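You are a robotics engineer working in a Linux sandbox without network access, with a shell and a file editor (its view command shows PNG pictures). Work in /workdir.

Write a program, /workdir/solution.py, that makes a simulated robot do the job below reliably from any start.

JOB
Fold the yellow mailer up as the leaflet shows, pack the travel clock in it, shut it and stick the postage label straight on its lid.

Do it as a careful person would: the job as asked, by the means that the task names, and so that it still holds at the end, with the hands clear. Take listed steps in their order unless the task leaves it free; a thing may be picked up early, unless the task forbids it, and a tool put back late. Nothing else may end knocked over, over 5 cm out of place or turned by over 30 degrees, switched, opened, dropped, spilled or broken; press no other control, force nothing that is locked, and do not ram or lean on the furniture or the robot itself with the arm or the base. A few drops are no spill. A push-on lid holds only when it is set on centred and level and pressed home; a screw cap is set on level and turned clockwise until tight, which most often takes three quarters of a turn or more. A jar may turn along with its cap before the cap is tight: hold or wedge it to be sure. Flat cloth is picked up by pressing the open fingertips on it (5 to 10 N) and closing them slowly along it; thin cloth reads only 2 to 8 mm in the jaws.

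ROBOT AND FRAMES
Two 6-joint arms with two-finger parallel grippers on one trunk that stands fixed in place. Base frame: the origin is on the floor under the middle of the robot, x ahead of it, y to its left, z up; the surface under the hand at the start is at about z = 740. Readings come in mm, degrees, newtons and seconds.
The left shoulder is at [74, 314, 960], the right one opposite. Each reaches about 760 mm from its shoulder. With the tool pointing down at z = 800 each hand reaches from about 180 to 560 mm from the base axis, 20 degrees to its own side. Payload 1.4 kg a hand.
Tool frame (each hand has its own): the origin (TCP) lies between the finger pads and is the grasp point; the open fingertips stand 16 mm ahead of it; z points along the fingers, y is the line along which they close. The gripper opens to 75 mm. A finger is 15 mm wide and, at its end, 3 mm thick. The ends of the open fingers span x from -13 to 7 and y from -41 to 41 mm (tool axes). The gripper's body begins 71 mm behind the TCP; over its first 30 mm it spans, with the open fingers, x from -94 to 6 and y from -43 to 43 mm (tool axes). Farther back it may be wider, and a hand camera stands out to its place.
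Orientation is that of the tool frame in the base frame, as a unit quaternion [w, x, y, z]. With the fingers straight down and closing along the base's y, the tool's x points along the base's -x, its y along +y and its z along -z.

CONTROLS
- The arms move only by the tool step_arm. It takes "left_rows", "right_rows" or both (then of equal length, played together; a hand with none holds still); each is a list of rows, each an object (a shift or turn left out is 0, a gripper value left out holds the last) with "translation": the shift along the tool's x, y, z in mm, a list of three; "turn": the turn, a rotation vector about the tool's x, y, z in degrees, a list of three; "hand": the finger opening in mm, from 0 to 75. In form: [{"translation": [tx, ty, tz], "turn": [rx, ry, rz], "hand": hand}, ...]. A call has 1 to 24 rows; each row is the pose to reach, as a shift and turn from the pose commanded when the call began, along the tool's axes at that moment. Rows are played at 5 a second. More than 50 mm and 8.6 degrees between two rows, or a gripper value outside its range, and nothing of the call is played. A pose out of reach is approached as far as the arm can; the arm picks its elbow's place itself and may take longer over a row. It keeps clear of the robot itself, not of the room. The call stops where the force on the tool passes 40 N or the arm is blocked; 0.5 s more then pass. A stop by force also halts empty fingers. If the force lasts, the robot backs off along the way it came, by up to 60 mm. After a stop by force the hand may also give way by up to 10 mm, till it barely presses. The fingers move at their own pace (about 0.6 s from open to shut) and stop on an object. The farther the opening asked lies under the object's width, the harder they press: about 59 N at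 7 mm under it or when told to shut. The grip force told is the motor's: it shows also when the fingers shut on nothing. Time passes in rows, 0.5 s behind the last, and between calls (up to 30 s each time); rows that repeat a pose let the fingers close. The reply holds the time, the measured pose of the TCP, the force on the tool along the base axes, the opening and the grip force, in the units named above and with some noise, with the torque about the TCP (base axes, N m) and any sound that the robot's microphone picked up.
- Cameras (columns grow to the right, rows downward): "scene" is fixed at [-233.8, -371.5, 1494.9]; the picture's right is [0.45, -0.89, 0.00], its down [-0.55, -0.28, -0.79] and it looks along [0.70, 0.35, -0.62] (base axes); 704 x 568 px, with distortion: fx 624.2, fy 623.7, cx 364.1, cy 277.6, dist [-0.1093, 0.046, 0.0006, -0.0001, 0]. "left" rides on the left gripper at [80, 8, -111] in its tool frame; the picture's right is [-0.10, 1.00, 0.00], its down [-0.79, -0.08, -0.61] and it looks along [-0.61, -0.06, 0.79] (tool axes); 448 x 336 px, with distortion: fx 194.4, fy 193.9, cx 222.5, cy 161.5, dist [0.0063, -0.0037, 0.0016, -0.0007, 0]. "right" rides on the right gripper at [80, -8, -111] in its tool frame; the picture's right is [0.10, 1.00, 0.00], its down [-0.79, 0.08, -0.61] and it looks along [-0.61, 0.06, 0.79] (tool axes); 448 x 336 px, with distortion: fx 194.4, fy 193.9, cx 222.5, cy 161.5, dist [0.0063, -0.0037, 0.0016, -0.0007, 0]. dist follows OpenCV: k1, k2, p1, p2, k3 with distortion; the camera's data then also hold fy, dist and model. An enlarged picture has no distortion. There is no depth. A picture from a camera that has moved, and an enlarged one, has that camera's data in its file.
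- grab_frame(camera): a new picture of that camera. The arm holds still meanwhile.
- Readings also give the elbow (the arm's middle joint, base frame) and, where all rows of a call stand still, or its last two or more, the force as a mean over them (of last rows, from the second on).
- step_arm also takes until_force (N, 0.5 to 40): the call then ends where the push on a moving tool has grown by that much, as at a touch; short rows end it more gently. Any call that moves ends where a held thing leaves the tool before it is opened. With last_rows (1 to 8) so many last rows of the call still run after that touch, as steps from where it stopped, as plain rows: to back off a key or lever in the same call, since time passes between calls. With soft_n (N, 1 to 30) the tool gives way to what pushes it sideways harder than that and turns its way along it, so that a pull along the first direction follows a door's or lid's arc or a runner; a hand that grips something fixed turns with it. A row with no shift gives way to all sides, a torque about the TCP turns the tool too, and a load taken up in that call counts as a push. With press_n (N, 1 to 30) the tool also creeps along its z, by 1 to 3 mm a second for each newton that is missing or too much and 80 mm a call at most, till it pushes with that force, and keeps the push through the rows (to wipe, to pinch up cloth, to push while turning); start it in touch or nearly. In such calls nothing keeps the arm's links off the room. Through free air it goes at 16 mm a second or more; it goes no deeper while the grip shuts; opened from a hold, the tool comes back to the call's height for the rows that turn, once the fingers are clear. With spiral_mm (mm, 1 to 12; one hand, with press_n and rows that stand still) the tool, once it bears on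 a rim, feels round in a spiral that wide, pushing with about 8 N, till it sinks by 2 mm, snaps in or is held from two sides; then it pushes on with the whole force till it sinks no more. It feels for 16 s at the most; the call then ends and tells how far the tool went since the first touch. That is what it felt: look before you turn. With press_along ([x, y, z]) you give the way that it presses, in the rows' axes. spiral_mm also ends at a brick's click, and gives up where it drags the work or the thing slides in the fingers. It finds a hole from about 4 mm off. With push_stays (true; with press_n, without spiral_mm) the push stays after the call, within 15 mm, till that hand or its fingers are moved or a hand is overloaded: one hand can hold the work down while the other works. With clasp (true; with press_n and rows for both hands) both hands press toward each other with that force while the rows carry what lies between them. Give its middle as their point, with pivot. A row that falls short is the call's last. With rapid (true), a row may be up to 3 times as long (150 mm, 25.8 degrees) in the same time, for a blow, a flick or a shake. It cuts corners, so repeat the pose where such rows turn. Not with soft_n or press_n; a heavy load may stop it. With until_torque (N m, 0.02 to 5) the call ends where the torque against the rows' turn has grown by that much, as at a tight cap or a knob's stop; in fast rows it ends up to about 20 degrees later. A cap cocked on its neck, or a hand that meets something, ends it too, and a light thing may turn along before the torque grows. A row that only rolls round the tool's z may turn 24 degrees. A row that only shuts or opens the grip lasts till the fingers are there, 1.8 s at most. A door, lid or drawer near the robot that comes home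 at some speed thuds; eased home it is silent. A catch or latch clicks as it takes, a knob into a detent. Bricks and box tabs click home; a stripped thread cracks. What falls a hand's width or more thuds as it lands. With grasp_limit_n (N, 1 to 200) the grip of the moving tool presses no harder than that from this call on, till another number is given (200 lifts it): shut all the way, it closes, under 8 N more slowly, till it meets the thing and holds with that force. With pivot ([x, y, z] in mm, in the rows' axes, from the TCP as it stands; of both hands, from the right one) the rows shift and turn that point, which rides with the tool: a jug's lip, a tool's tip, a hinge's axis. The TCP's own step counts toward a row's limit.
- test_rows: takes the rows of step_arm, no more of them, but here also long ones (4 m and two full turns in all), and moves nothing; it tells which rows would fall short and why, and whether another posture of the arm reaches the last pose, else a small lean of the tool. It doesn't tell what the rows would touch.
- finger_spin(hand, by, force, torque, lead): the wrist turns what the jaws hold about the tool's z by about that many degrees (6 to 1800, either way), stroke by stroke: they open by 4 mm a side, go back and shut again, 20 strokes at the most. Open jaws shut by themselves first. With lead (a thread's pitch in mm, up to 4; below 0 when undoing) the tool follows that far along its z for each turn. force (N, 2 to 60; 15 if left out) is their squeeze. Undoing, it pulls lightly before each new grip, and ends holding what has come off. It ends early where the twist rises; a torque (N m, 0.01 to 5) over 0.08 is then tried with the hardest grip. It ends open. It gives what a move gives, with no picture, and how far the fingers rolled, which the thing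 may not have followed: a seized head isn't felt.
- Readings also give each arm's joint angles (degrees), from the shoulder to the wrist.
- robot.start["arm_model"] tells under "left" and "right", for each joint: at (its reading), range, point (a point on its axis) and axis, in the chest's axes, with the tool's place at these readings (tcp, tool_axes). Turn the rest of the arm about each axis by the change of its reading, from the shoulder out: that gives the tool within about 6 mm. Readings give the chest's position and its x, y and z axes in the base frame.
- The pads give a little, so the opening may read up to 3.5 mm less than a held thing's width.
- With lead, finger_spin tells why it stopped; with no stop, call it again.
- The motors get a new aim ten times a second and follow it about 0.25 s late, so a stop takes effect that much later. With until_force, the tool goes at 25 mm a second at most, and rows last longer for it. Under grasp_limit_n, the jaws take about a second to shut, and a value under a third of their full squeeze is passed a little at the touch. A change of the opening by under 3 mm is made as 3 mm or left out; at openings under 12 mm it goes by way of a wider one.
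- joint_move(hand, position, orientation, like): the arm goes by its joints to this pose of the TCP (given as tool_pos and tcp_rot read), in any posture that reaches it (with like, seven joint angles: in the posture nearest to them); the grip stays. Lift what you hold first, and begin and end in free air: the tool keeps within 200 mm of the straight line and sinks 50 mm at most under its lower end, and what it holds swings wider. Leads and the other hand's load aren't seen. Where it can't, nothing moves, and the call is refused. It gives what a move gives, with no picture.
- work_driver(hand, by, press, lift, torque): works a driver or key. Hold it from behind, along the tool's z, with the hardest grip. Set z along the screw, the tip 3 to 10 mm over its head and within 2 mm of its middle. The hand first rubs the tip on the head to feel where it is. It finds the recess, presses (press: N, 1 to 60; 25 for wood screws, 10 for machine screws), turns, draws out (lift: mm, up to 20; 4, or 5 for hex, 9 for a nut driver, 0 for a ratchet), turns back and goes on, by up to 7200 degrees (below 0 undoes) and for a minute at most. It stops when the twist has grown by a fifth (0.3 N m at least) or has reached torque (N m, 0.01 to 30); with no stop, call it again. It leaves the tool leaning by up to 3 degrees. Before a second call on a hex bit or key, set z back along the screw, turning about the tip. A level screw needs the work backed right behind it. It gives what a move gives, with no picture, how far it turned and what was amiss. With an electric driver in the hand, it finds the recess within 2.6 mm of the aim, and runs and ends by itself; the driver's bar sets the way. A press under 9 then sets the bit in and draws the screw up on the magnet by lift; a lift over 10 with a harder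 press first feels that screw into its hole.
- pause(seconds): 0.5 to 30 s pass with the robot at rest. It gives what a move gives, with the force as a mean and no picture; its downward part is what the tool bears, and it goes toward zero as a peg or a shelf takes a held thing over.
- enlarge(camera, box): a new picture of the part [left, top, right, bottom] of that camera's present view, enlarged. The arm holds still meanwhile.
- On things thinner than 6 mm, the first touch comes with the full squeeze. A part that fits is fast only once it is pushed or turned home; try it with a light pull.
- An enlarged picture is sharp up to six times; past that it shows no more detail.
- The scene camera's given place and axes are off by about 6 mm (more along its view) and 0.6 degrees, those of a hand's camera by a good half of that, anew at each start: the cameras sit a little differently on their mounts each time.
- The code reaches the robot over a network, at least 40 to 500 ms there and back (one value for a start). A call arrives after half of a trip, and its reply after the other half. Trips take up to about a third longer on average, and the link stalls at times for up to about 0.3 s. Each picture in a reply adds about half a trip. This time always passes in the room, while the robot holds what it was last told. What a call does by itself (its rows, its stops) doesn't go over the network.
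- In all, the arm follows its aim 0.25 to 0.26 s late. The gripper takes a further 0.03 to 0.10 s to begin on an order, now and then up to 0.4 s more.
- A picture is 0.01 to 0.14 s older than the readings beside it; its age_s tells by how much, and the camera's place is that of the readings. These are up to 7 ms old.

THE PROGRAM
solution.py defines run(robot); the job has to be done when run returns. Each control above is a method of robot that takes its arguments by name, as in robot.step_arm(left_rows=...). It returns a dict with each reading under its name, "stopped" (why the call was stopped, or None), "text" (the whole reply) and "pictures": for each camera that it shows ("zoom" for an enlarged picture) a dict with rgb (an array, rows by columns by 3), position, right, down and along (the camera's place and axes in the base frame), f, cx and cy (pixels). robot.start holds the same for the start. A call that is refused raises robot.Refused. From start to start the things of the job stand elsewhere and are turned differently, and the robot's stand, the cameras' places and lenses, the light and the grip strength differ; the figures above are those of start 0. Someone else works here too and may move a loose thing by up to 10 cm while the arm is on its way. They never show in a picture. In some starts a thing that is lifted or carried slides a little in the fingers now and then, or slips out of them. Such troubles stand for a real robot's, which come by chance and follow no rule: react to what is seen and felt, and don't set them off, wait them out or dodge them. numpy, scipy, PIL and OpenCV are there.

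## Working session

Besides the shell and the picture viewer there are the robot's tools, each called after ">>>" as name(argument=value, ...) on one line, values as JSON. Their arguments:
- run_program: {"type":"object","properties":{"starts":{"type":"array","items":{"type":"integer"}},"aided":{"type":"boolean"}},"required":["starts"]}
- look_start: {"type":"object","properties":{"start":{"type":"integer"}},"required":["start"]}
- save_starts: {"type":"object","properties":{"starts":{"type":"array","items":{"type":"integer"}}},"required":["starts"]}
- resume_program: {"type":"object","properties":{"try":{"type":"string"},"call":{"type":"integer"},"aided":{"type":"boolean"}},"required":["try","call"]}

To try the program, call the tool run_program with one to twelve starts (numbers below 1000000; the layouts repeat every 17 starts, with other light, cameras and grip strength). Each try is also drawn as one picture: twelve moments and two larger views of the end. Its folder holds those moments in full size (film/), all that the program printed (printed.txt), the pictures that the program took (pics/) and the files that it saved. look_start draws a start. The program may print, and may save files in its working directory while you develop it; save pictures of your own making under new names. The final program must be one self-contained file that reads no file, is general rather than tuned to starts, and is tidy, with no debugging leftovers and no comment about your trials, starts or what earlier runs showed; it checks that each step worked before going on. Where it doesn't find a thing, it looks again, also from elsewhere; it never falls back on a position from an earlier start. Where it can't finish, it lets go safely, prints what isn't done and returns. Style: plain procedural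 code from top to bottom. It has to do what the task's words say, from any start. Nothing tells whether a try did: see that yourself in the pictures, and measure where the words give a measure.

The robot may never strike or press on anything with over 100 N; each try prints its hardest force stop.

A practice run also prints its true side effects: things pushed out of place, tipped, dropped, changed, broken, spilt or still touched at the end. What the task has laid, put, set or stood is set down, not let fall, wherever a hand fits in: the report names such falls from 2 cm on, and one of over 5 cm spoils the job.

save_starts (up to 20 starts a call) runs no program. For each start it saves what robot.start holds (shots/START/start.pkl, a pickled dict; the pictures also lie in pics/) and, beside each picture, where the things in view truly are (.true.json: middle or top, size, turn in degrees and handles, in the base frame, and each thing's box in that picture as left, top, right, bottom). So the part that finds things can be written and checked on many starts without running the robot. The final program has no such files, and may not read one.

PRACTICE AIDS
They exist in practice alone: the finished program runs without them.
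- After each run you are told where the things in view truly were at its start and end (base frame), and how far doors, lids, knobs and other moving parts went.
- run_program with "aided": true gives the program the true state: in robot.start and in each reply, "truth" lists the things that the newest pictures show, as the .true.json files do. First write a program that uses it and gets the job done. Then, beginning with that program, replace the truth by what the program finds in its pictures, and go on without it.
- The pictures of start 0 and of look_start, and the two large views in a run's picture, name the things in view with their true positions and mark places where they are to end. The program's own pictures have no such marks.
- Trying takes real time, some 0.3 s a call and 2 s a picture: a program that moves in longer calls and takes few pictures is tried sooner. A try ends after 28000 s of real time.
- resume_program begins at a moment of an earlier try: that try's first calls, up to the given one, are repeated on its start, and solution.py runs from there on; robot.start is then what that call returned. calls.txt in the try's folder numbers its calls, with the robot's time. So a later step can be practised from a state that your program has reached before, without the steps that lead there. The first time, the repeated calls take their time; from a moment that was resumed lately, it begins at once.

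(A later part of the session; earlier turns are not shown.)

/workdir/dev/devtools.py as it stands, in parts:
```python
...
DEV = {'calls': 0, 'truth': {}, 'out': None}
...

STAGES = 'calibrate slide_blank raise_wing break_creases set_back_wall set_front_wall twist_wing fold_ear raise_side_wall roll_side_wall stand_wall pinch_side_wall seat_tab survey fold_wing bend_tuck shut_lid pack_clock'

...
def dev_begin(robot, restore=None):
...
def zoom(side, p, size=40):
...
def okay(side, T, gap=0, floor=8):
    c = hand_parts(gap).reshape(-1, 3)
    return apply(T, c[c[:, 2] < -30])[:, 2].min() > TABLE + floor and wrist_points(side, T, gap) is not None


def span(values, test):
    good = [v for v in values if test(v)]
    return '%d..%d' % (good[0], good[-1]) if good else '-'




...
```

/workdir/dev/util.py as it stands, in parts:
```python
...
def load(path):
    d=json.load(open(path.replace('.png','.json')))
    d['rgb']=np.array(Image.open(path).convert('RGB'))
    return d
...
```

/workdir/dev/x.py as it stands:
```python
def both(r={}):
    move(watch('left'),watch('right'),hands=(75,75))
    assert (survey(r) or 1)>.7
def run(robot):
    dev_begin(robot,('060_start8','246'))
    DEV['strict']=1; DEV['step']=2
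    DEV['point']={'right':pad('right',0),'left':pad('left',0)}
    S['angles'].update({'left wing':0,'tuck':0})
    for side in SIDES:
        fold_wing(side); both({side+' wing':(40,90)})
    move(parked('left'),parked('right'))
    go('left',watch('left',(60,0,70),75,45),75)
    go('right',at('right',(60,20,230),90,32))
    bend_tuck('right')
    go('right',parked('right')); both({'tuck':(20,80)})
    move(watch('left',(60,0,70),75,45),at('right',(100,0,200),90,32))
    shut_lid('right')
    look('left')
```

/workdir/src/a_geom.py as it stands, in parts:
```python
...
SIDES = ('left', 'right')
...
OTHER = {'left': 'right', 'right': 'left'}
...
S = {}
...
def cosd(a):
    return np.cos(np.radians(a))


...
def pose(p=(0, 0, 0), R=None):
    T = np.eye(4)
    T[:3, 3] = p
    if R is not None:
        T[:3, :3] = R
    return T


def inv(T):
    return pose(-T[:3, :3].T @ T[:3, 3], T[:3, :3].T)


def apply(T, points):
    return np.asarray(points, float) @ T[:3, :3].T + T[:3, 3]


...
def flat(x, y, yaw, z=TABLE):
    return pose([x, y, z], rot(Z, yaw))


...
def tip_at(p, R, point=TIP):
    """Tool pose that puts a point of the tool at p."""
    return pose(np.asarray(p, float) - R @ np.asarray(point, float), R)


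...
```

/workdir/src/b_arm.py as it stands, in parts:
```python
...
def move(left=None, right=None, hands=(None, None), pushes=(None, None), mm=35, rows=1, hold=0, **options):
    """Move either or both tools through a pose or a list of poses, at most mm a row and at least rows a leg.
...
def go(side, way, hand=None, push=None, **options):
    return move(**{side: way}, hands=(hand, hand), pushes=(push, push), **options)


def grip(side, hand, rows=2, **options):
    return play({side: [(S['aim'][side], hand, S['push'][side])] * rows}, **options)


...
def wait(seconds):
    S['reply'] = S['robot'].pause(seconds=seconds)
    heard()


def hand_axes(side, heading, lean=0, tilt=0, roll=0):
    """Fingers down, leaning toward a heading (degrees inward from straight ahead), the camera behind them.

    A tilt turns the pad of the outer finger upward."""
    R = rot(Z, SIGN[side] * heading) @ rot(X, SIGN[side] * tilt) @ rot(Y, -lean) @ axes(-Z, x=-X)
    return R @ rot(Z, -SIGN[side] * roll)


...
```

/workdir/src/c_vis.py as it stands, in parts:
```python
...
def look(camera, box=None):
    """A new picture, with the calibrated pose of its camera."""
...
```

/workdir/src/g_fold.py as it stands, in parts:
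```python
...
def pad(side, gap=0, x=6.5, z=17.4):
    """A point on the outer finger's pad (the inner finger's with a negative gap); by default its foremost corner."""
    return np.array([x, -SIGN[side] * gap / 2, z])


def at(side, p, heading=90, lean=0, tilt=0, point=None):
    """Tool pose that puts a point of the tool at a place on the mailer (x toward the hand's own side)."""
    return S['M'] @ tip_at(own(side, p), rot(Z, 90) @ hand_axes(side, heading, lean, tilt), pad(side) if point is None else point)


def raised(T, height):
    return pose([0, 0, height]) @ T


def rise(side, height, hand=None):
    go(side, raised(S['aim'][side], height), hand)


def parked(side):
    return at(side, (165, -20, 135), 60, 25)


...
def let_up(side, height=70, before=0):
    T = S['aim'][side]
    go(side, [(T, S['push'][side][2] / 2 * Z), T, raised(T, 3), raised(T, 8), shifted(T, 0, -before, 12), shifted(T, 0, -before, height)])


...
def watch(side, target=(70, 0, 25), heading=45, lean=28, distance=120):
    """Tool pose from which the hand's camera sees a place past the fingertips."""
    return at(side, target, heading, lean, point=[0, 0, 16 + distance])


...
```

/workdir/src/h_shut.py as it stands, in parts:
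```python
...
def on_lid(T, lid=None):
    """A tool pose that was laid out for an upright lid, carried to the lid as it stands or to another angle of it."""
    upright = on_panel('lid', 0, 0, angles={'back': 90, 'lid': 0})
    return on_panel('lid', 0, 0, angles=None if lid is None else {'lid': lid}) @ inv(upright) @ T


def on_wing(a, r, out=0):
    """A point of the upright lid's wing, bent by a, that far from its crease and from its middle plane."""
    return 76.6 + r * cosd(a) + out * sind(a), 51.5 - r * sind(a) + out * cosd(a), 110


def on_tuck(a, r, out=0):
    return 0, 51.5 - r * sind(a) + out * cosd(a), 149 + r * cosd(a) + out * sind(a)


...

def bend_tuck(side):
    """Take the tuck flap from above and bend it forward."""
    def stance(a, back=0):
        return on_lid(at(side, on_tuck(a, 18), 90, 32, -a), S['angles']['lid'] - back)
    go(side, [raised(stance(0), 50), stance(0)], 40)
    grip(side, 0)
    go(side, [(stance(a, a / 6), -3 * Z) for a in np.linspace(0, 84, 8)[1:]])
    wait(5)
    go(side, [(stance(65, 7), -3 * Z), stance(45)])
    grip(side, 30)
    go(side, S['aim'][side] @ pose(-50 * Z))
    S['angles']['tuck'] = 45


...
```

```bash
cd /workdir && python3 - <<'E'
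s=open('src/h_shut.py').read()
a=s.index('def bend_tuck'); 
s=s[:a]+'''def hold_wing(side):
    """Take a folded wing by its faces, which holds the lid."""
    a = S['angles'][side + ' wing']
    T = on_lid(at(side, on_wing(a, 22), 90 - a, 50, 0, pad(side, 0, -2)))
    go(side, [T @ pose(-50 * Z), T], 36)
    grip(side, 0)


def back_out(side, gap=30, way=50):
    grip(side, gap)
    go(side, S['aim'][side] @ pose(-way * Z))


def bend_tuck(side):
    """Take the tuck flap from above and bend it forward."""
    def stance(a):
        return on_lid(at(side, np.add(on_tuck(a, 18), 35 * X), 90, 42, -a))
    go(side, [raised(stance(0), 50), stance(0)], 40)
    grip(side, 0)
    go(side, [stance(a) for a in np.linspace(0, 88, 8)[1:]])
    wait(3)
    go(side, [stance(65), stance(45)])
    back_out(side)
    S['angles']['tuck'] = 45


def forked(side, lid, tuck, r, gap, push):
    """The open fingers over the lid's edge, the near one on the tuck flap."""
    tilt = lid + np.interp(lid, [5, 75], [8, -48])
    return on_lid(at(side, np.add(on_tuck(tuck, r, 2), 15 * X), 90, 32, tilt, pad(side, -gap)), lid), -push * Z, gap


def fork_tuck(side):
    """Slip the open fingers over the lid's edge, which folds the tuck flap under."""
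    lid, tuck = S['angles']['lid'], S['angles']['tuck']
    first = forked(side, lid, tuck - 10, 36, 40, 0)
    go(side, [raised(first[0], 25), first], 40)
    for p in ((tuck + 5, 33, 40, 1.5), (75, 30, 40, 3.5), (100, 29, 37, 4.5)):
        go(side, forked(side, lid, *p), rows=3)
    go(side, forked(side, lid + 3, 122, 29, 27, 4), rows=4)


def shut_lid(side):
    """Carry the lid down in the fork until its flap is behind the front wall, and press it home."""
    def pressing(lid, tilt, gap, push):
        return on_lid(at(side, (15, 53, 131), 90, 32, lid + tilt, pad(side, gap)), lid), -push * Z, gap
    for angles in ((20,), (35,), (50,), (62,), (75,)):
        go(side, [forked(side, a, 122, 29, 27, np.interp(a, [20, 60], [4, 2.5])) for a in angles], mm=7)
        look(OTHER[side])
    go(side, [pressing(78, -25, 45, 2), pressing(84, -5, 50, 3)], rows=3)
    look(OTHER[side])
    go(side, [pressing(90, 10, 50, 4), pressing(90, 10, 50, 12)], rows=3)
    look(OTHER[side])
    go(side, pressing(90, 10, 50, 0), rows=3)
    rise(side, 80)
    S['angles'].update(lid=90, tuck=90)
'''
open('src/h_shut.py','w').write(s)
open('dev/x.py','w').write('''def run(robot):
    dev_begin(robot,('063_start8','274'))
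    DEV['strict']=1; DEV['step']=2
    DEV['point']={'right':pad('right',0),'left':pad('left',0)}
    S['angles'].update({'left wing':82})
    move(parked('left'),parked('right'))
    hold_wing('left')
    go('right',at('right',(80,20,230),90,40))
    bend_tuck('right')
    go('right',at('right',(25,-10,215),90,35,-10))
    fork_tuck('right')
    back_out('left')
    go('left',[parked('left'),watch('left',(60,0,70),75,45)],75)
    look('left')
    shut_lid('right')
    look('left')
''')
E
sed -i 's/bend_tuck shut_lid/bend_tuck fork_tuck back_out shut_lid/' dev/devtools.py; ./dry && ./mk
```

```text
run:7 hold_wing:49 !l:lw=-0
run:9 bend_tuck:62 !r:T=-1
run:9 bend_tuck:63 !r:T=-2 !rshort=-14
run:9 bend_tuck:65 !rshort=-9
run:9 bend_tuck:66 back_out:53 !r:T=1
run:11 fork_tuck:82 !r:T=0
run:11 fork_tuck:82 !r:T=-2
run:11 fork_tuck:82 !r:T=-4
run:11 fork_tuck:83 !r:L=-2 !r:T=-6 !hands=13
run:12 back_out:53 !hands=13
run:15 shut_lid:91 !r:L=-1 !r:T=-3
run:15 shut_lid:91 !r:T=-7
run:15 shut_lid:91 !r:T=-2
run:15 shut_lid:93 !r:F=1
run:15 shut_lid:95 !r:T=-6
run:15 shut_lid:97 !r:T=-6
run:15 shut_lid:98 rise:23 !r:T=-7
seconds 47.6
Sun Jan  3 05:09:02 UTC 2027
```

```bash
cd /workdir && cat > dev/t.py <<'E'
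def run(robot):
    dev_begin(robot,('063_start8','274'))
    for x0,y0 in ((350,0),(368,56),(350,120)):
      S['M']=flat(x0,y0,-90)
      for side in SIDES:
        print(x0,y0,side,[(lean,span(range(-120,40,4),lambda t:okay(side,on_lid(at(side,np.add(on_tuck(max(-t,0),18),35*X),90,lean,t))))) for lean in (15,25,32,42,55,65)])
E
./dry t
```

```text
350 0 left [(15, '-76..24'), (25, '-72..28'), (32, '-68..32'), (42, '-68..36'), (55, '-64..36'), (65, '-60..36')]
350 0 right [(15, '-76..20'), (25, '-72..28'), (32, '-72..32'), (42, '-68..36'), (55, '-64..36'), (65, '-64..36')]
368 56 left [(15, '-72..20'), (25, '-68..28'), (32, '-68..32'), (42, '-64..36'), (55, '-64..36'), (65, '-60..36')]
368 56 right [(15, '-80..12'), (25, '-80..20'), (32, '-76..24'), (42, '-72..36'), (55, '-68..36'), (65, '-68..36')]
350 120 left [(15, '-68..24'), (25, '-60..28'), (32, '-56..28'), (42, '-56..32'), (55, '-56..36'), (65, '-64..36')]
350 120 right [(15, '-84..0'), (25, '-84..12'), (32, '-80..20'), (42, '-76..36'), (55, '-72..36'), (65, '-72..36')]
seconds 0.0
```

```bash
cd /workdir && python3 - <<'E'
s=open('src/h_shut.py').read()
s=s.replace('''35 * X), 90, 42, -a))''','''35 * X), 90, 32, -a))''').replace("np.linspace(0, 88, 8)[1:]])\n    wait(3)\n    go(side, [stance(65), stance(45)])","np.linspace(0, 72, 7)[1:]])\n    wait(5)\n    go(side, [stance(54), stance(36)])").replace("S['angles']['tuck'] = 45","S['angles']['tuck'] = 35")
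a=s.index("    for p in ((tuck + 5"); b=s.index("def shut_lid")
s=s[:a]+'''    for a, r, gap, force, share in ((tuck + 5, 35, 40, 1.5, 1), (65, 33, 40, 3.3, 1), (85, 31, 40, 4.2, 1), (103, 30, 38, 4.5, 1), (124, 29, 27, 4, 0)):
        push = force * np.array([0, -share * cosd(a + 10), -1])
        move(**{side: (forked(side, lid, a, r, gap, 0)[0], push, gap), OTHER[side]: (S['aim'][OTHER[side]], [0, -push[1], -3])}, rows=3)


'''+s[b:]
open('src/h_shut.py','w').write(s)
E
./dry && ./mk
```

```text
run:7 hold_wing:49 !l:lw=-0
run:9 bend_tuck:62 !r:T=-1
run:9 bend_tuck:63 !r:T=-2
run:9 bend_tuck:66 back_out:53 !r:T=-1
run:11 fork_tuck:83 !l:lw=-0 !r:T=-0
run:11 fork_tuck:83 !l:lw=-0 !r:T=-2
run:11 fork_tuck:83 !l:lw=-0 !r:T=-1
run:11 fork_tuck:83 !l:lw=-0 !r:T=-4
run:11 fork_tuck:83 !l:lw=-0 !r:T=-6 !r:L=1
run:15 shut_lid:91 !r:L=-2 !r:T=-5
run:15 shut_lid:91 !r:T=-7
run:15 shut_lid:93 !r:F=1
run:15 shut_lid:95 !r:T=-1
run:15 shut_lid:97 !r:T=-1
run:15 shut_lid:98 rise:23 !r:T=-4
seconds 48.0
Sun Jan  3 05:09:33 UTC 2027
```

>>> resume_program(try="063_start8", call=274, aided=true)

```text
start 8: the program ran to its end; ended at 575 s after 40 calls; force stops 0; side effects: lp mailer flap is still touched; picture: runs/064_start8/film.png
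truly, at the start (base frame, mm): yellow mailer middle [394.0, 2.0, 741.0], turned -104.0 degrees; travel clock middle [454.0, 381.0, 752.0], turned -168.0 degrees; yellow mailer inside top [398.0, 1.0, 743.0], turned -104.0 degrees; postage label middle [493.0, -245.0, 815.0], turned -107.0 degrees; yellow mailer right inner wall middle [353.0, -159.0, 741.0], turned to 0.0 degrees (shut 90.0, open 0.0); yellow mailer right wall top middle [360.0, -134.0, 741.0], turned to 0.0 degrees (shut 90.0, open 0.0); yellow mailer right front ear middle [296.0, -84.0, 741.0], turned to -0.0 degrees (shut 90.0, open 0.0); yellow mailer right outer wall middle [367.0, -107.0, 741.0], turned to -0.0 degrees (shut 90.0, open 0.0); yellow mailer right back ear middle [440.0, -120.0, 741.0], turned to 0.0 degrees (shut 90.0, open 0.0); yellow mailer front wall middle [321.0, 20.0, 741.0], turned to 0.0 degrees (shut 90.0, open 0.0); yellow mailer back wall middle [467.0, -17.0, 741.0], turned to -0.0 degrees (shut 90.0, open 0.0); yellow mailer right lid wing middle [517.0, -126.0, 741.0], turned to 0.0 degrees (shut 90.0, open 0.0); label feeder middle [532.0, -257.0, 777.0], turned -107.0 degrees; yellow mailer lid middle [539.0, -35.0, 741.0], turned to -0.0 degrees (shut 90.0, open 0.0); yellow mailer left front ear middle [348.0, 124.0, 741.0], turned to -0.0 degrees (shut 90.0, open 0.0); yellow mailer left outer wall middle [422.0, 111.0, 741.0], turned to -0.0 degrees (shut 90.0, open 0.0)
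truly, at the end (base frame, mm): yellow mailer middle [283.0, 45.0, 766.0], turned -90.0 degrees; travel clock middle [454.0, 381.0, 752.0], turned -168.0 degrees; yellow mailer inside top [287.0, 45.0, 766.0], turned -90.0 degrees; postage label middle [493.0, -245.0, 815.0], turned -107.0 degrees; yellow mailer tuck flap middle [315.0, 45.0, 882.0], turned to 79.9 degrees (shut 90.0, open 0.0); yellow mailer lid middle [343.0, 45.0, 833.0], turned to 37.0 degrees (shut 90.0, open 0.0); yellow mailer right lid wing middle [325.0, -33.0, 831.0], turned to 85.4 degrees (shut 90.0, open 0.0); yellow mailer left lid wing middle [326.0, 124.0, 831.0], turned to 83.1 degrees (shut 90.0, open 0.0); yellow mailer front wall middle [249.0, 45.0, 812.0], turned to 90.9 degrees (shut 90.0, open 0.0); yellow mailer right wall top middle [306.0, -40.0, 809.0], turned to 76.5 degrees (shut 90.0, open 0.0); yellow mailer left wall top middle [306.0, 130.0, 808.0], turned to 93.6 degrees (shut 90.0, open 0.0); yellow mailer right inner wall middle [295.0, -36.0, 789.0], turned to 102.4 degrees (shut 90.0, open 0.0); yellow mailer right outer wall middle [294.0, -43.0, 788.0], turned to 89.6 degrees (shut 90.0, open 0.0); yellow mailer left inner wall middle [295.0, 126.0, 788.0], turned to 85.5 degrees (shut 90.0, open 0.0); yellow mailer left outer wall middle [295.0, 134.0, 788.0], turned to 89.4 degrees (shut 90.0, open 0.0); label feeder middle [532.0, -257.0, 777.0], turned -107.0 degrees
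truly, parts that move: yellow mailer right inner wall turns from 90 (shut) to 0 (open) degrees: 0 at the start, 0 to 102.4 on the way, 102.4 at the end; yellow mailer right wall top turns from 90 (shut) to 0 (open) degrees: 0 at the start, 0 to 76.5 on the way, 76.5 at the end; yellow mailer right front ear turns from 90 (shut) to 0 (open) degrees: -0 at the start, -0 to 89.4 on the way, 89.4 at the end; yellow mailer right outer wall turns from 90 (shut) to 0 (open) degrees: -0 at the start, -0 to 89.6 on the way, 89.6 at the end; yellow mailer right back ear turns from 90 (shut) to 0 (open) degrees: 0 at the start, 0 to 0 on the way, 0 at the end; yellow mailer front wall turns from 90 (shut) to 0 (open) degrees: 0 at the start, 0 to 91.1 on the way, 90.9 at the end; yellow mailer back wall turns from 90 (shut) to 0 (open) degrees: -0 at the start, -0 to 91.6 on the way, 90.8 at the end; yellow mailer right lid wing turns from 90 (shut) to 0 (open) degrees: 0 at the start, 0 to 144.7 on the way, 85.4 at the end
```

```bash
cd /workdir && ./nt
```

```text
runs/064_start8
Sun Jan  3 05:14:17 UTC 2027
#275 t524 L(-167 -20 136) e(-2 0 1) f(1 1 -1) o74.5 R(163 -18 135) e(-2 2 0) f(1 0 0) o75.1  M 368 56 741 y-90 t0 | F=89 B=90 L=6 lo=89 lt=90 li=89 lw=82 ro=90 rt=76 ri=102 rw=85 
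#276 t527 L(-82 17 99) e(-2 -1 -2) f(1 1 -1) o35.7  |  
#277 t528 L(-81 19 100) e(-1 1 -1) f(0 0 1) o2.0  M 368 52 742 y-90 t0 |  
#278 t530 R(79 21 231) e(-1 1 1) f(0 0 0) o75.1  |  
#279 t531 R(31 36 167) e(-4 -2 1) f(0 0 0) o40.0  |  
#280 t532 R(31 38 168) e(-4 0 1) f(0 0 0) o2.0  M 369 51 742 y-90 t0 |  
#281 t535 R(33 24 154) e(-2 1 2) f(1 -1 0) o2.0  M 370 51 742 y-89 t0 | T=72 
#282 t541  |  
#283 t543 R(34 30 164) e(-1 2 2) f(1 -1 1) o2.0  M 371 52 742 y-89 t0 | T=36 
#284 t544 R(34 30 165) e(-1 2 3) f(0 0 0) o29.9  M 370 52 742 y-89 t0 |  
#285 t545 R(58 -1 194) e(-3 0 1) f(1 -1 0) o29.9  |  
== back_out right 285 
== bend_tuck right 285 
#286 t546 R(24 -10 216) e(-1 0 1) f(0 0 0) o29.9  |  
#287 t548 R(13 44 186) e(-2 1 8) f(-1 0 -2) o40.0  M 371 52 742 y-89 t0 |  
#288 t549 L(-81 19 98) e(0 1 -2) f(0 -2 0) o2.0 R(13 33 172) e(-2 -3 0) f(0 -1 -1) o40.0  M 371 51 741 y-89 t0 | T=48 
#289 t550 L(-81 19 98) e(0 1 -2) f(0 -3 1) o2.0 R(14 27 158) e(-1 -3 0) f(0 -1 -3) o40.0  | T=69 
#290 t551 L(-81 19 98) e(0 1 -2) f(-1 -4 1) o2.0 R(14 26 149) e(-1 -3 2) f(-1 1 -5) o40.3  M 371 51 742 y-89 t0 | T=82 
#291 t553 L(-80 19 98) e(1 0 -2) f(0 -4 0) o2.0 R(16 30 137) e(1 -1 -1) f(-1 2 -4) o37.4  | T=101 
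#292 t554 L(-80 19 98) e(0 0 -2) f(0 -2 0) o2.0 R(14 33 132) e(-1 3 3) f(-1 0 -5) o24.1  | T=122 
== fork_tuck right 292 
#293 t556 L(-87 11 87) e(-6 -8 -13) f(0 -2 2) o30.2 R(17 27 127) e(2 -3 -2) f(0 0 -4) o25.8  M 372 48 741 y-89 t0 | L=11 T=125 
#294 t557 L(-88 -24 124) e(-2 -1 -4) f(0 -2 2) o30.2  |  
== back_out left 294 
#295 t560 L(-148 -27 147) e(-2 -4 -2) f(1 1 0) o74.8  |  
#297 t561 R(17 11 121) e(2 0 -1) f(0 0 -4) o25.5  | L=21 rfe=89 
#299 t563 R(17 -4 109) e(2 2 1) f(-1 0 -4) o25.8  M 372 48 742 y-89 t0 | L=34 
#301 t564 R(13 -6 105) e(-2 12 13) f(-2 0 -6) o25.5  M 370 51 741 y-88 t0 | T=133 
#303 t566 R(12 -5 101) e(-3 21 26) f(-3 0 -7) o26.1  M 370 51 742 y-88 t0 | L=37 T=142 lt=95 li=85 
#305 t567 R(11 -24 64) e(-4 5 7) f(0 -2 -3) o25.8  M 375 52 742 y-91 t0 | L=71 T=127 lw=87 rw=88 
#307 t570 R(-2 -15 92) e(-17 39 35) f(-4 -2 -10) o52.5  M 378 64 746 y-92 t5 | L=49 T=87 
#309 t572 R(-1 14 90) e(-16 69 34) f(-5 -5 -18) o52.8  M 388 65 772 y-92 t36 | L=75 
#311 t573 R(-11 3 95) e(-26 58 40) f(-2 -5 -7) o52.2  M 372 74 774 y-90 t40 |  
#312 t574 R(15 -50 139) e(0 5 4) f(-1 -1 -1) o49.3  M 283 45 767 y-90 t30 | L=37 T=81 lw=83 rw=86  stopped in row 3 (right hand): the held thing left the tool; the commanded pose is now the measured o
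#313 t575 R(15 -52 140) e(0 3 5) f(-1 0 -2) o49.3  M 283 45 766 y-90 t29 |  
== shut_lid right 313 
```

```bash
cd /workdir && ./show - all 296-314 3 448
```

```text
(no output)
```

View /workdir/pics/m.png

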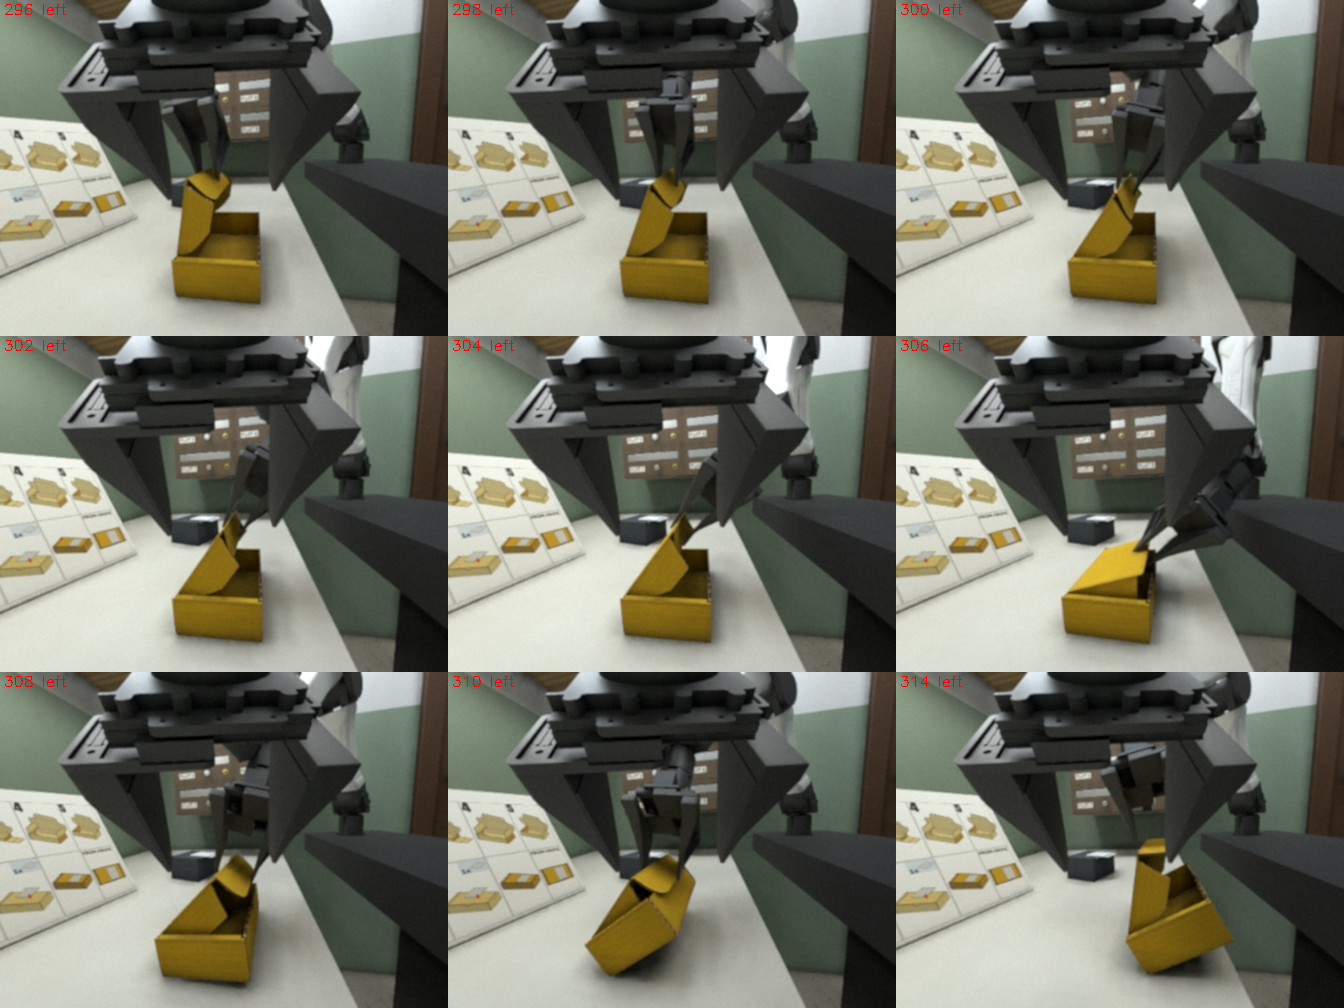

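```bash
cd /workdir && python3 - <<'E'
s=open('src/h_shut.py').read()
s=s.replace('''    grip(side, gap)
    go(side, S['aim'][side] @ pose(-way * Z))''','''    T = S['aim'][side]
    go(side, [T, (T, None, gap), T @ pose(-way * Z)], rows=3)''')
a=s.index("def shut_lid")
s=s[:a]+'''def shut_lid(side):
    """Carry the lid down in the fork until its flap is behind the front wall, and press it home."""
    def pressing(lid, tilt, gap, force):
        return on_lid(at(side, (15, 53, 125), 90, 32, lid + tilt, pad(side, gap)), lid), -force * np.array([0, cosd(lid), 1]), gap
    for angles in ((20, 30), (40,), (50,), (60,), (68,), (74,)):
        go(side, [forked(side, a, 122, 29, 27, np.interp(a, [30, 40, 50, 62], [4, 7, 7, 3.5])) for a in angles], mm=7)
    for p in ((79, -44, 27, 3.5), (82, -35, 31, 3.5), (85, -25, 36, 3.5), (88, -12, 40, 4), (90, 0, 40, 5), (90, 0, 40, 9), (90, 0, 40, 15), (90, 0, 40, 5), (90, 0, 40, 0)):
        go(side, pressing(*p), rows=3)
        if p[0] in (79, 85) or p[3] == 15:
            look(OTHER[side])
    rise(side, 10)
    rise(side, 70)
    S['angles'].update(lid=90, tuck=90)
'''
open('src/h_shut.py','w').write(s)
open('dev/x.py','w').write('''def run(robot):
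    dev_begin(robot,('064_start8','292'))
    DEV['strict']=1; DEV['step']=1
    DEV['point']={'right':pad('right',0),'left':pad('left',0)}
    back_out('left')
    go('left',[parked('left'),watch('left',(60,0,70),75,45)],75)
    shut_lid('right')
    look('left')
    wait(10)
''')
E
./dry && ./mk
```

```text
run:5 back_out:54 !l:lw=-0
run:7 shut_lid:91 !r:L=-2 !r:T=-7
run:7 shut_lid:91 !r:T=-4
run:7 shut_lid:93 !r:F=1
run:7 shut_lid:93 !r:F=-1
seconds 29.2
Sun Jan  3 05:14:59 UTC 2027
```

>>> resume_program(try="064_start8", call=292, aided=true)

```text
start 8: the program ran to its end; ended at 592 s after 24 calls; force stops 0; side effects: none; picture: runs/065_start8/film.png
truly, at the start (base frame, mm): yellow mailer middle [394.0, 2.0, 741.0], turned -104.0 degrees; travel clock middle [454.0, 381.0, 752.0], turned -168.0 degrees; yellow mailer inside top [398.0, 1.0, 743.0], turned -104.0 degrees; postage label middle [493.0, -245.0, 815.0], turned -107.0 degrees; yellow mailer right inner wall middle [353.0, -159.0, 741.0], turned to 0.0 degrees (shut 90.0, open 0.0); yellow mailer right wall top middle [360.0, -134.0, 741.0], turned to 0.0 degrees (shut 90.0, open 0.0); yellow mailer right front ear middle [296.0, -84.0, 741.0], turned to -0.0 degrees (shut 90.0, open 0.0); yellow mailer right outer wall middle [367.0, -107.0, 741.0], turned to -0.0 degrees (shut 90.0, open 0.0); yellow mailer right back ear middle [440.0, -120.0, 741.0], turned to 0.0 degrees (shut 90.0, open 0.0); yellow mailer front wall middle [321.0, 20.0, 741.0], turned to 0.0 degrees (shut 90.0, open 0.0); yellow mailer back wall middle [467.0, -17.0, 741.0], turned to -0.0 degrees (shut 90.0, open 0.0); yellow mailer right lid wing middle [517.0, -126.0, 741.0], turned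 to 0.0 degrees (shut 90.0, open 0.0); label feeder middle [532.0, -257.0, 777.0], turned -107.0 degrees; yellow mailer lid middle [539.0, -35.0, 741.0], turned to -0.0 degrees (shut 90.0, open 0.0); yellow mailer left front ear middle [348.0, 124.0, 741.0], turned to -0.0 degrees (shut 90.0, open 0.0); yellow mailer left outer wall middle [422.0, 111.0, 741.0], turned to -0.0 degrees (shut 90.0, open 0.0)
truly, at the end (base frame, mm): yellow mailer middle [364.0, 49.0, 741.0], turned -90.0 degrees; travel clock middle [454.0, 381.0, 752.0], turned -168.0 degrees; yellow mailer inside top [368.0, 49.0, 743.0], turned -90.0 degrees; postage label middle [493.0, -245.0, 815.0], turned -107.0 degrees; yellow mailer lid middle [364.0, 49.0, 787.0], turned to 91.3 degrees (shut 90.0, open 0.0); yellow mailer front wall middle [312.0, 48.0, 765.0], turned to 89.2 degrees (shut 90.0, open 0.0); yellow mailer tuck flap middle [315.0, 48.0, 764.0], turned to 88.2 degrees (shut 90.0, open 0.0); yellow mailer right wall top middle [364.0, -37.0, 790.0], turned to 76.5 degrees (shut 90.0, open 0.0); yellow mailer left wall top middle [363.0, 134.0, 789.0], turned to 94.1 degrees (shut 90.0, open 0.0); yellow mailer right inner wall middle [364.0, -33.0, 768.0], turned to 102.4 degrees (shut 90.0, open 0.0); yellow mailer left lid wing middle [363.0, 126.0, 770.0], turned to 88.6 degrees (shut 90.0, open 0.0); yellow mailer back wall middle [415.0, 49.0, 766.0], turned to 91.4 degrees (shut 90.0, open 0.0); yellow mailer left inner wall middle [363.0, 130.0, 766.0], turned to 85.0 degrees (shut 90.0, open 0.0); yellow mailer left outer wall middle [363.0, 137.0, 766.0], turned to 89.4 degrees (shut 90.0, open 0.0); label feeder middle [532.0, -257.0, 777.0], turned -107.0 degrees
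truly, parts that move: yellow mailer right inner wall turns from 90 (shut) to 0 (open) degrees: 0 at the start, 0 to 102.4 on the way, 102.4 at the end; yellow mailer right wall top turns from 90 (shut) to 0 (open) degrees: 0 at the start, 0 to 76.5 on the way, 76.5 at the end; yellow mailer right front ear turns from 90 (shut) to 0 (open) degrees: -0 at the start, -0 to -0 on the way, -0 at the end; yellow mailer right outer wall turns from 90 (shut) to 0 (open) degrees: -0 at the start, -0 to 89.6 on the way, 89.6 at the end; yellow mailer right back ear turns from 90 (shut) to 0 (open) degrees: 0 at the start, 0 to 0 on the way, 0 at the end; yellow mailer front wall turns from 90 (shut) to 0 (open) degrees: 0 at the start, 0 to 89.5 on the way, 89.2 at the end; yellow mailer back wall turns from 90 (shut) to 0 (open) degrees: -0 at the start, -0 to 91.6 on the way, 91.4 at the end; yellow mailer right lid wing turns from 90 (shut) to 0 (open) degrees: 0 at the start, 0 to 88.7 on the way, 88.7 at the end
```

```bash
cd /workdir && ./nt
```

```text
runs/065_start8
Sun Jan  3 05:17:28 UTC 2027
#293 t558 L(-87 -24 126) e(-1 -1 -2) f(1 1 0) o30.2 R(17 26 126) e(2 -4 -4) f(0 0 -3) o28.4  M 374 47 741 y-89 t0 | F=90 B=90 L=12 T=124 lo=89 lt=90 li=89 lw=80 ro=90 rt=76 ri=102 rw=85 
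== back_out left 293 
#294 t560 L(-147 -25 148) e(-2 -2 -1) f(2 1 0) o75.1 R(17 27 124) e(2 -3 -5) f(0 0 -3) o25.8  M 372 47 741 y-89 t0 | T=130 
#295 t562 R(18 0 111) e(3 0 -2) f(0 0 -3) o25.8  M 370 47 741 y-89 t0 | B=92 L=30 
#296 t564 R(18 -8 104) e(3 3 1) f(-1 0 -8) o25.8  M 368 47 741 y-89 t0 | L=35 T=131 
#297 t565 R(17 -9 100) e(2 10 8) f(-2 0 -9) o26.1  | L=37 T=136 lt=95 li=85 lw=82 
#298 t566 R(16 -6 98) e(1 19 20) f(-3 -1 -8) o26.1  M 368 47 742 y-89 t0 | T=143 
#299 t567 R(17 -27 64) e(2 1 -3) f(1 -2 -2) o26.1  M 368 48 741 y-89 t0 | L=70 T=132 lw=88 rw=88 
#300 t568 R(17 -29 55) e(2 0 -3) f(1 -1 -2) o26.1  M 368 47 741 y-89 t0 | L=77 
#301 t569 R(17 -31 55) e(2 1 -1) f(0 -2 -2) o26.1  M 367 48 741 y-89 t0 | L=78 T=130 
#303 t570 R(16 -34 53) e(1 2 1) f(-1 -1 -4) o29.3  M 365 49 741 y-89 t0 | L=79 T=122 
#304 t572 R(15 -38 53) e(0 2 3) f(-1 0 -5) o36.8  M 365 49 741 y-90 t0 | T=99 
#306 t573 R(16 -42 49) e(1 1 0) f(0 0 -4) o40.0  M 364 49 741 y-90 t0 | L=87 T=93 
#307 t575 R(16 -42 48) e(1 2 -3) f(0 -1 -3) o39.7  M 364 48 741 y-90 t0 | L=91 T=88 
#308 t576 R(16 -43 48) e(1 1 -3) f(0 0 -7) o39.7  |  
#309 t577 R(17 -45 46) e(2 -1 -5) f(0 0 -13) o39.7  |  
#311 t578 R(15 -43 49) e(0 1 -2) f(0 0 -4) o40.0  |  
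#312 t580 R(14 -42 50) e(-1 2 -1) f(0 0 1) o39.7  M 364 49 741 y-90 t0 |  
#313 t580 R(13 -42 64) e(-2 2 3) f(-1 0 -1) o39.7  |  
#314 t581 R(14 -42 134) e(-1 2 3) f(0 0 -1) o39.7  |  
== shut_lid right 314 
#316 t592  |  
```

```bash
cd /workdir && grep -n "lw=" runs/063_start8/notes.txt | cut -c1-170; python3 - <<'E'
import json
for t in json.load(open('/workdir/shots/8/pics/000_scene.true.json')) if isinstance(json.load(open('/workdir/shots/8/pics/000_scene.true.json')),list) else json.load(open('/workdir/shots/8/pics/000_scene.true.json'))['things']:
    if 'label' in t['name'] or 'clock' in t['name']: print(t)
E
cat > dev/x.py <<'E'
def run(robot):
    dev_begin(robot,('065_start8','314'))
    DEV['strict']=1; DEV['step']=1
    L=np.array([493,-245,815.]); C=np.array([454,381,760.])
    P=[0,0,130]
    move(tip_at(C,hand_axes('left',0,10),P),tip_at(L,hand_axes('right',-17,10),P),hands=(75,75))
    look('left');look('right'); zoom('right',apply(inv(S['M']),L),70); zoom('left',apply(inv(S['M']),C),60)
    go('right',tip_at(L,hand_axes('right',-17,50),[0,0,110]))
    look('right'); zoom('right',apply(inv(S['M']),L),70)
    go('right',[tip_at(L,hand_axes('right',0,30),[0,0,130]),tip_at(L+[-30,0,0],hand_axes('right',70,50),[0,0,110])])
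    look('right'); zoom('right',apply(inv(S['M']),L+[-20,0,0]),70)
E
./dry && ./mk
```

```text
1:#247 t456 L(-101 50 106) e(-2 0 3) f(3 1 -2) o36.0 R(48 44 165) e(-4 -1 1) f(1 0 1) o36.0  M 359 57 741 y-91 t0 | F=89 B=89 L=4 lo=89 lt=90 li=89 lw=-6 ro=90 rt=76 ri=1
2:#248 t457 L(-101 49 105) e(-2 -1 2) f(2 1 -2) o2.0 R(48 45 166) e(-4 0 2) f(1 0 1) o2.0  M 362 56 742 y-90 t0 | lw=0 
3:#249 t462 L(-73 30 103) e(-1 2 2) f(0 0 0) o2.0 R(48 47 166) e(-4 2 2) f(1 0 1) o2.0  M 367 55 742 y-90 t0 | lw=100 
5:#251 t466 L(-92 33 103) e(-2 2 1) f(1 1 -1) o2.0  | lw=54 
8:#254 t473 L(-57 40 103) e(0 2 1) f(4 0 0) o25.5 R(47 46 166) e(-5 0 1) f(-1 0 -2) o2.0  M 366 57 742 y-90 t0 | lw=139 
10:#256 t483 L(-132 27 101) e(-2 0 0) f(1 1 0) o60.3 R(48 46 165) e(-4 1 1) f(1 0 -2) o2.0  | lw=82 
14:  fit 0.98/396 d(0.8 7.4 0.7) F=91/89 B=89/90 L=7/6 T=-0/-1 lo=91/89 lt=77/90 li=102/89 lfe=90/ lbe=90/ lw=76/82 ro=93/90 rt=77/76 ri=102/102 rfe=90/ rbe=90/ rw=4/1
29:  fit 0.97/362 d(0.4 0.9 -0.0) F=91/89 B=90/90 L=6/6 T=-1/-1 lo=91/89 lt=77/90 li=102/89 lfe=90/ lbe=90/ lw=76/82 ro=93/90 rt=77/76 ri=102/102 rfe=90/ rbe=90/ rw=82/85
44:  fit 0.01/355 d(14.6 8.4 -1.4) F=91/90 B=90/91 L=7/14 T=65/1 lo=91/89 lt=77/90 li=102/89 lfe=90/ lbe=90/ lw=76/82 ro=93/90 rt=77/76 ri=102/102 rfe=90/ rbe=90/ rw=82/8
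{'name': 'travel clock', 'centre': [454.0, 381.0, 752.0], 'size': [72.0, 50.0, 24.0], 'yaw': -168.0, 'tilt': 0, 'foot_top_z': [740.0, 764.0], 'box': [260, 186, 299, 227]}
{'name': 'postage label', 'centre': [493.0, -245.0, 815.0], 'size': [60.0, 84.0, 0.0], 'yaw': -107.0, 'tilt': 0, 'foot_top_z': [814.0, 816.0], 'box': [526, 382, 576, 437]}
{'name': 'label feeder', 'centre': [532.0, -257.0, 777.0], 'size': [120.0, 118.0, 75.0], 'yaw': -107.0, 'tilt': 0, 'foot_top_z': [740.0, 815.0], 'box': [515, 351, 610, 444]}
seconds 9.4
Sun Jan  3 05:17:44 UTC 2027
```

>>> resume_program(try="065_start8", call=314, aided=true)

```text
start 8: the program ran to its end; ended at 591 s after 11 calls; force stops 0; side effects: none; picture: runs/066_start8/film.png
truly, at the start (base frame, mm): yellow mailer middle [394.0, 2.0, 741.0], turned -104.0 degrees; travel clock middle [454.0, 381.0, 752.0], turned -168.0 degrees; yellow mailer inside top [398.0, 1.0, 743.0], turned -104.0 degrees; postage label middle [493.0, -245.0, 815.0], turned -107.0 degrees; yellow mailer right inner wall middle [353.0, -159.0, 741.0], turned to 0.0 degrees (shut 90.0, open 0.0); yellow mailer right wall top middle [360.0, -134.0, 741.0], turned to 0.0 degrees (shut 90.0, open 0.0); yellow mailer right front ear middle [296.0, -84.0, 741.0], turned to -0.0 degrees (shut 90.0, open 0.0); yellow mailer right outer wall middle [367.0, -107.0, 741.0], turned to -0.0 degrees (shut 90.0, open 0.0); yellow mailer right back ear middle [440.0, -120.0, 741.0], turned to 0.0 degrees (shut 90.0, open 0.0); yellow mailer front wall middle [321.0, 20.0, 741.0], turned to 0.0 degrees (shut 90.0, open 0.0); yellow mailer back wall middle [467.0, -17.0, 741.0], turned to -0.0 degrees (shut 90.0, open 0.0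); yellow mailer right lid wing middle [517.0, -126.0, 741.0], turned to 0.0 degrees (shut 90.0, open 0.0); label feeder middle [532.0, -257.0, 777.0], turned -107.0 degrees; yellow mailer lid middle [539.0, -35.0, 741.0], turned to -0.0 degrees (shut 90.0, open 0.0); yellow mailer left front ear middle [348.0, 124.0, 741.0], turned to -0.0 degrees (shut 90.0, open 0.0); yellow mailer left outer wall middle [422.0, 111.0, 741.0], turned to -0.0 degrees (shut 90.0, open 0.0)
truly, at the end (base frame, mm): travel clock middle [454.0, 381.0, 752.0], turned -168.0 degrees; yellow mailer inside top [368.0, 49.0, 743.0], turned -90.0 degrees; postage label middle [493.0, -245.0, 815.0], turned -107.0 degrees; label feeder middle [532.0, -257.0, 777.0], turned -107.0 degrees; letter box lock of flat 7 middle [462.0, -510.0, 990.0], turned to 0.0 degrees (shut 0.0, open 90.0); letter box door of flat 7 middle [562.0, -496.0, 1007.0], turned to 0.0 degrees (shut 0.0, open 88.0); letter flap of flat 7 middle [562.0, -496.0, 1040.0], turned to -0.0 degrees (shut 0.0, open 80.0); yellow mailer left wall top middle [363.0, 134.0, 789.0], turned to 94.1 degrees (shut 90.0, open 0.0); yellow mailer left outer wall middle [363.0, 137.0, 766.0], turned to 89.4 degrees (shut 90.0, open 0.0); yellow mailer left inner wall middle [363.0, 130.0, 766.0], turned to 85.0 degrees (shut 90.0, open 0.0); yellow mailer right wall top middle [364.0, -37.0, 790.0], turned to 76.5 degrees (shut 90.0, open 0.0); yellow mailer right outer wall middle [364.0, -40.0, 766.0], turned to 89.6 degrees (shut 90.0, open 0.0); yellow mailer right inner wall middle [364.0, -33.0, 768.0], turned to 102.4 degrees (shut 90.0, open 0.0); yellow mailer right lid wing middle [364.0, -29.0, 770.0], turned to 88.7 degrees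 (shut 90.0, open 0.0); yellow mailer back wall middle [415.0, 49.0, 766.0], turned to 91.4 degrees (shut 90.0, open 0.0); yellow mailer lid middle [364.0, 49.0, 787.0], turned to 91.3 degrees (shut 90.0, open 0.0)
truly, parts that move: yellow mailer right inner wall turns from 90 (shut) to 0 (open) degrees: 0 at the start, 0 to 102.4 on the way, 102.4 at the end; yellow mailer right wall top turns from 90 (shut) to 0 (open) degrees: 0 at the start, 0 to 76.5 on the way, 76.5 at the end; yellow mailer right front ear turns from 90 (shut) to 0 (open) degrees: -0 at the start, -0 to -0 on the way, -0 at the end; yellow mailer right outer wall turns from 90 (shut) to 0 (open) degrees: -0 at the start, -0 to 89.6 on the way, 89.6 at the end; yellow mailer right back ear turns from 90 (shut) to 0 (open) degrees: 0 at the start, 0 to 0 on the way, 0 at the end; yellow mailer front wall turns from 90 (shut) to 0 (open) degrees: 0 at the start, 0 to 89.5 on the way, 89.2 at the end; yellow mailer back wall turns from 90 (shut) to 0 (open) degrees: -0 at the start, -0 to 91.6 on the way, 91.4 at the end; yellow mailer right lid wing turns from 90 (shut) to 0 (open) degrees: 0 at the start, 0 to 88.7 on the way, 88.7 at the end
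```

```bash
cd /workdir && ./nt; ./show - all 0-999 3 500
```

```text
runs/066_start8
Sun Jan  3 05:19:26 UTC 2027
#315 t585 L(-335 70 135) e(0 0 3) f(1 1 -2) o75.1 R(281 118 188) e(-4 2 0) f(0 0 0) o74.8  M 364 49 741 y-90 t0 | lo=89 lt=94 li=85 lfe=89 lw=89 ro=90 rt=76 ri=102 rw=89 
#320 t587 R(265 68 137) e(-6 3 1) f(0 -1 0) o74.8  | F=89 T=88 
#323 t591 R(357 85 136) e(-2 4 0) f(1 -1 1) o74.8  |  
```

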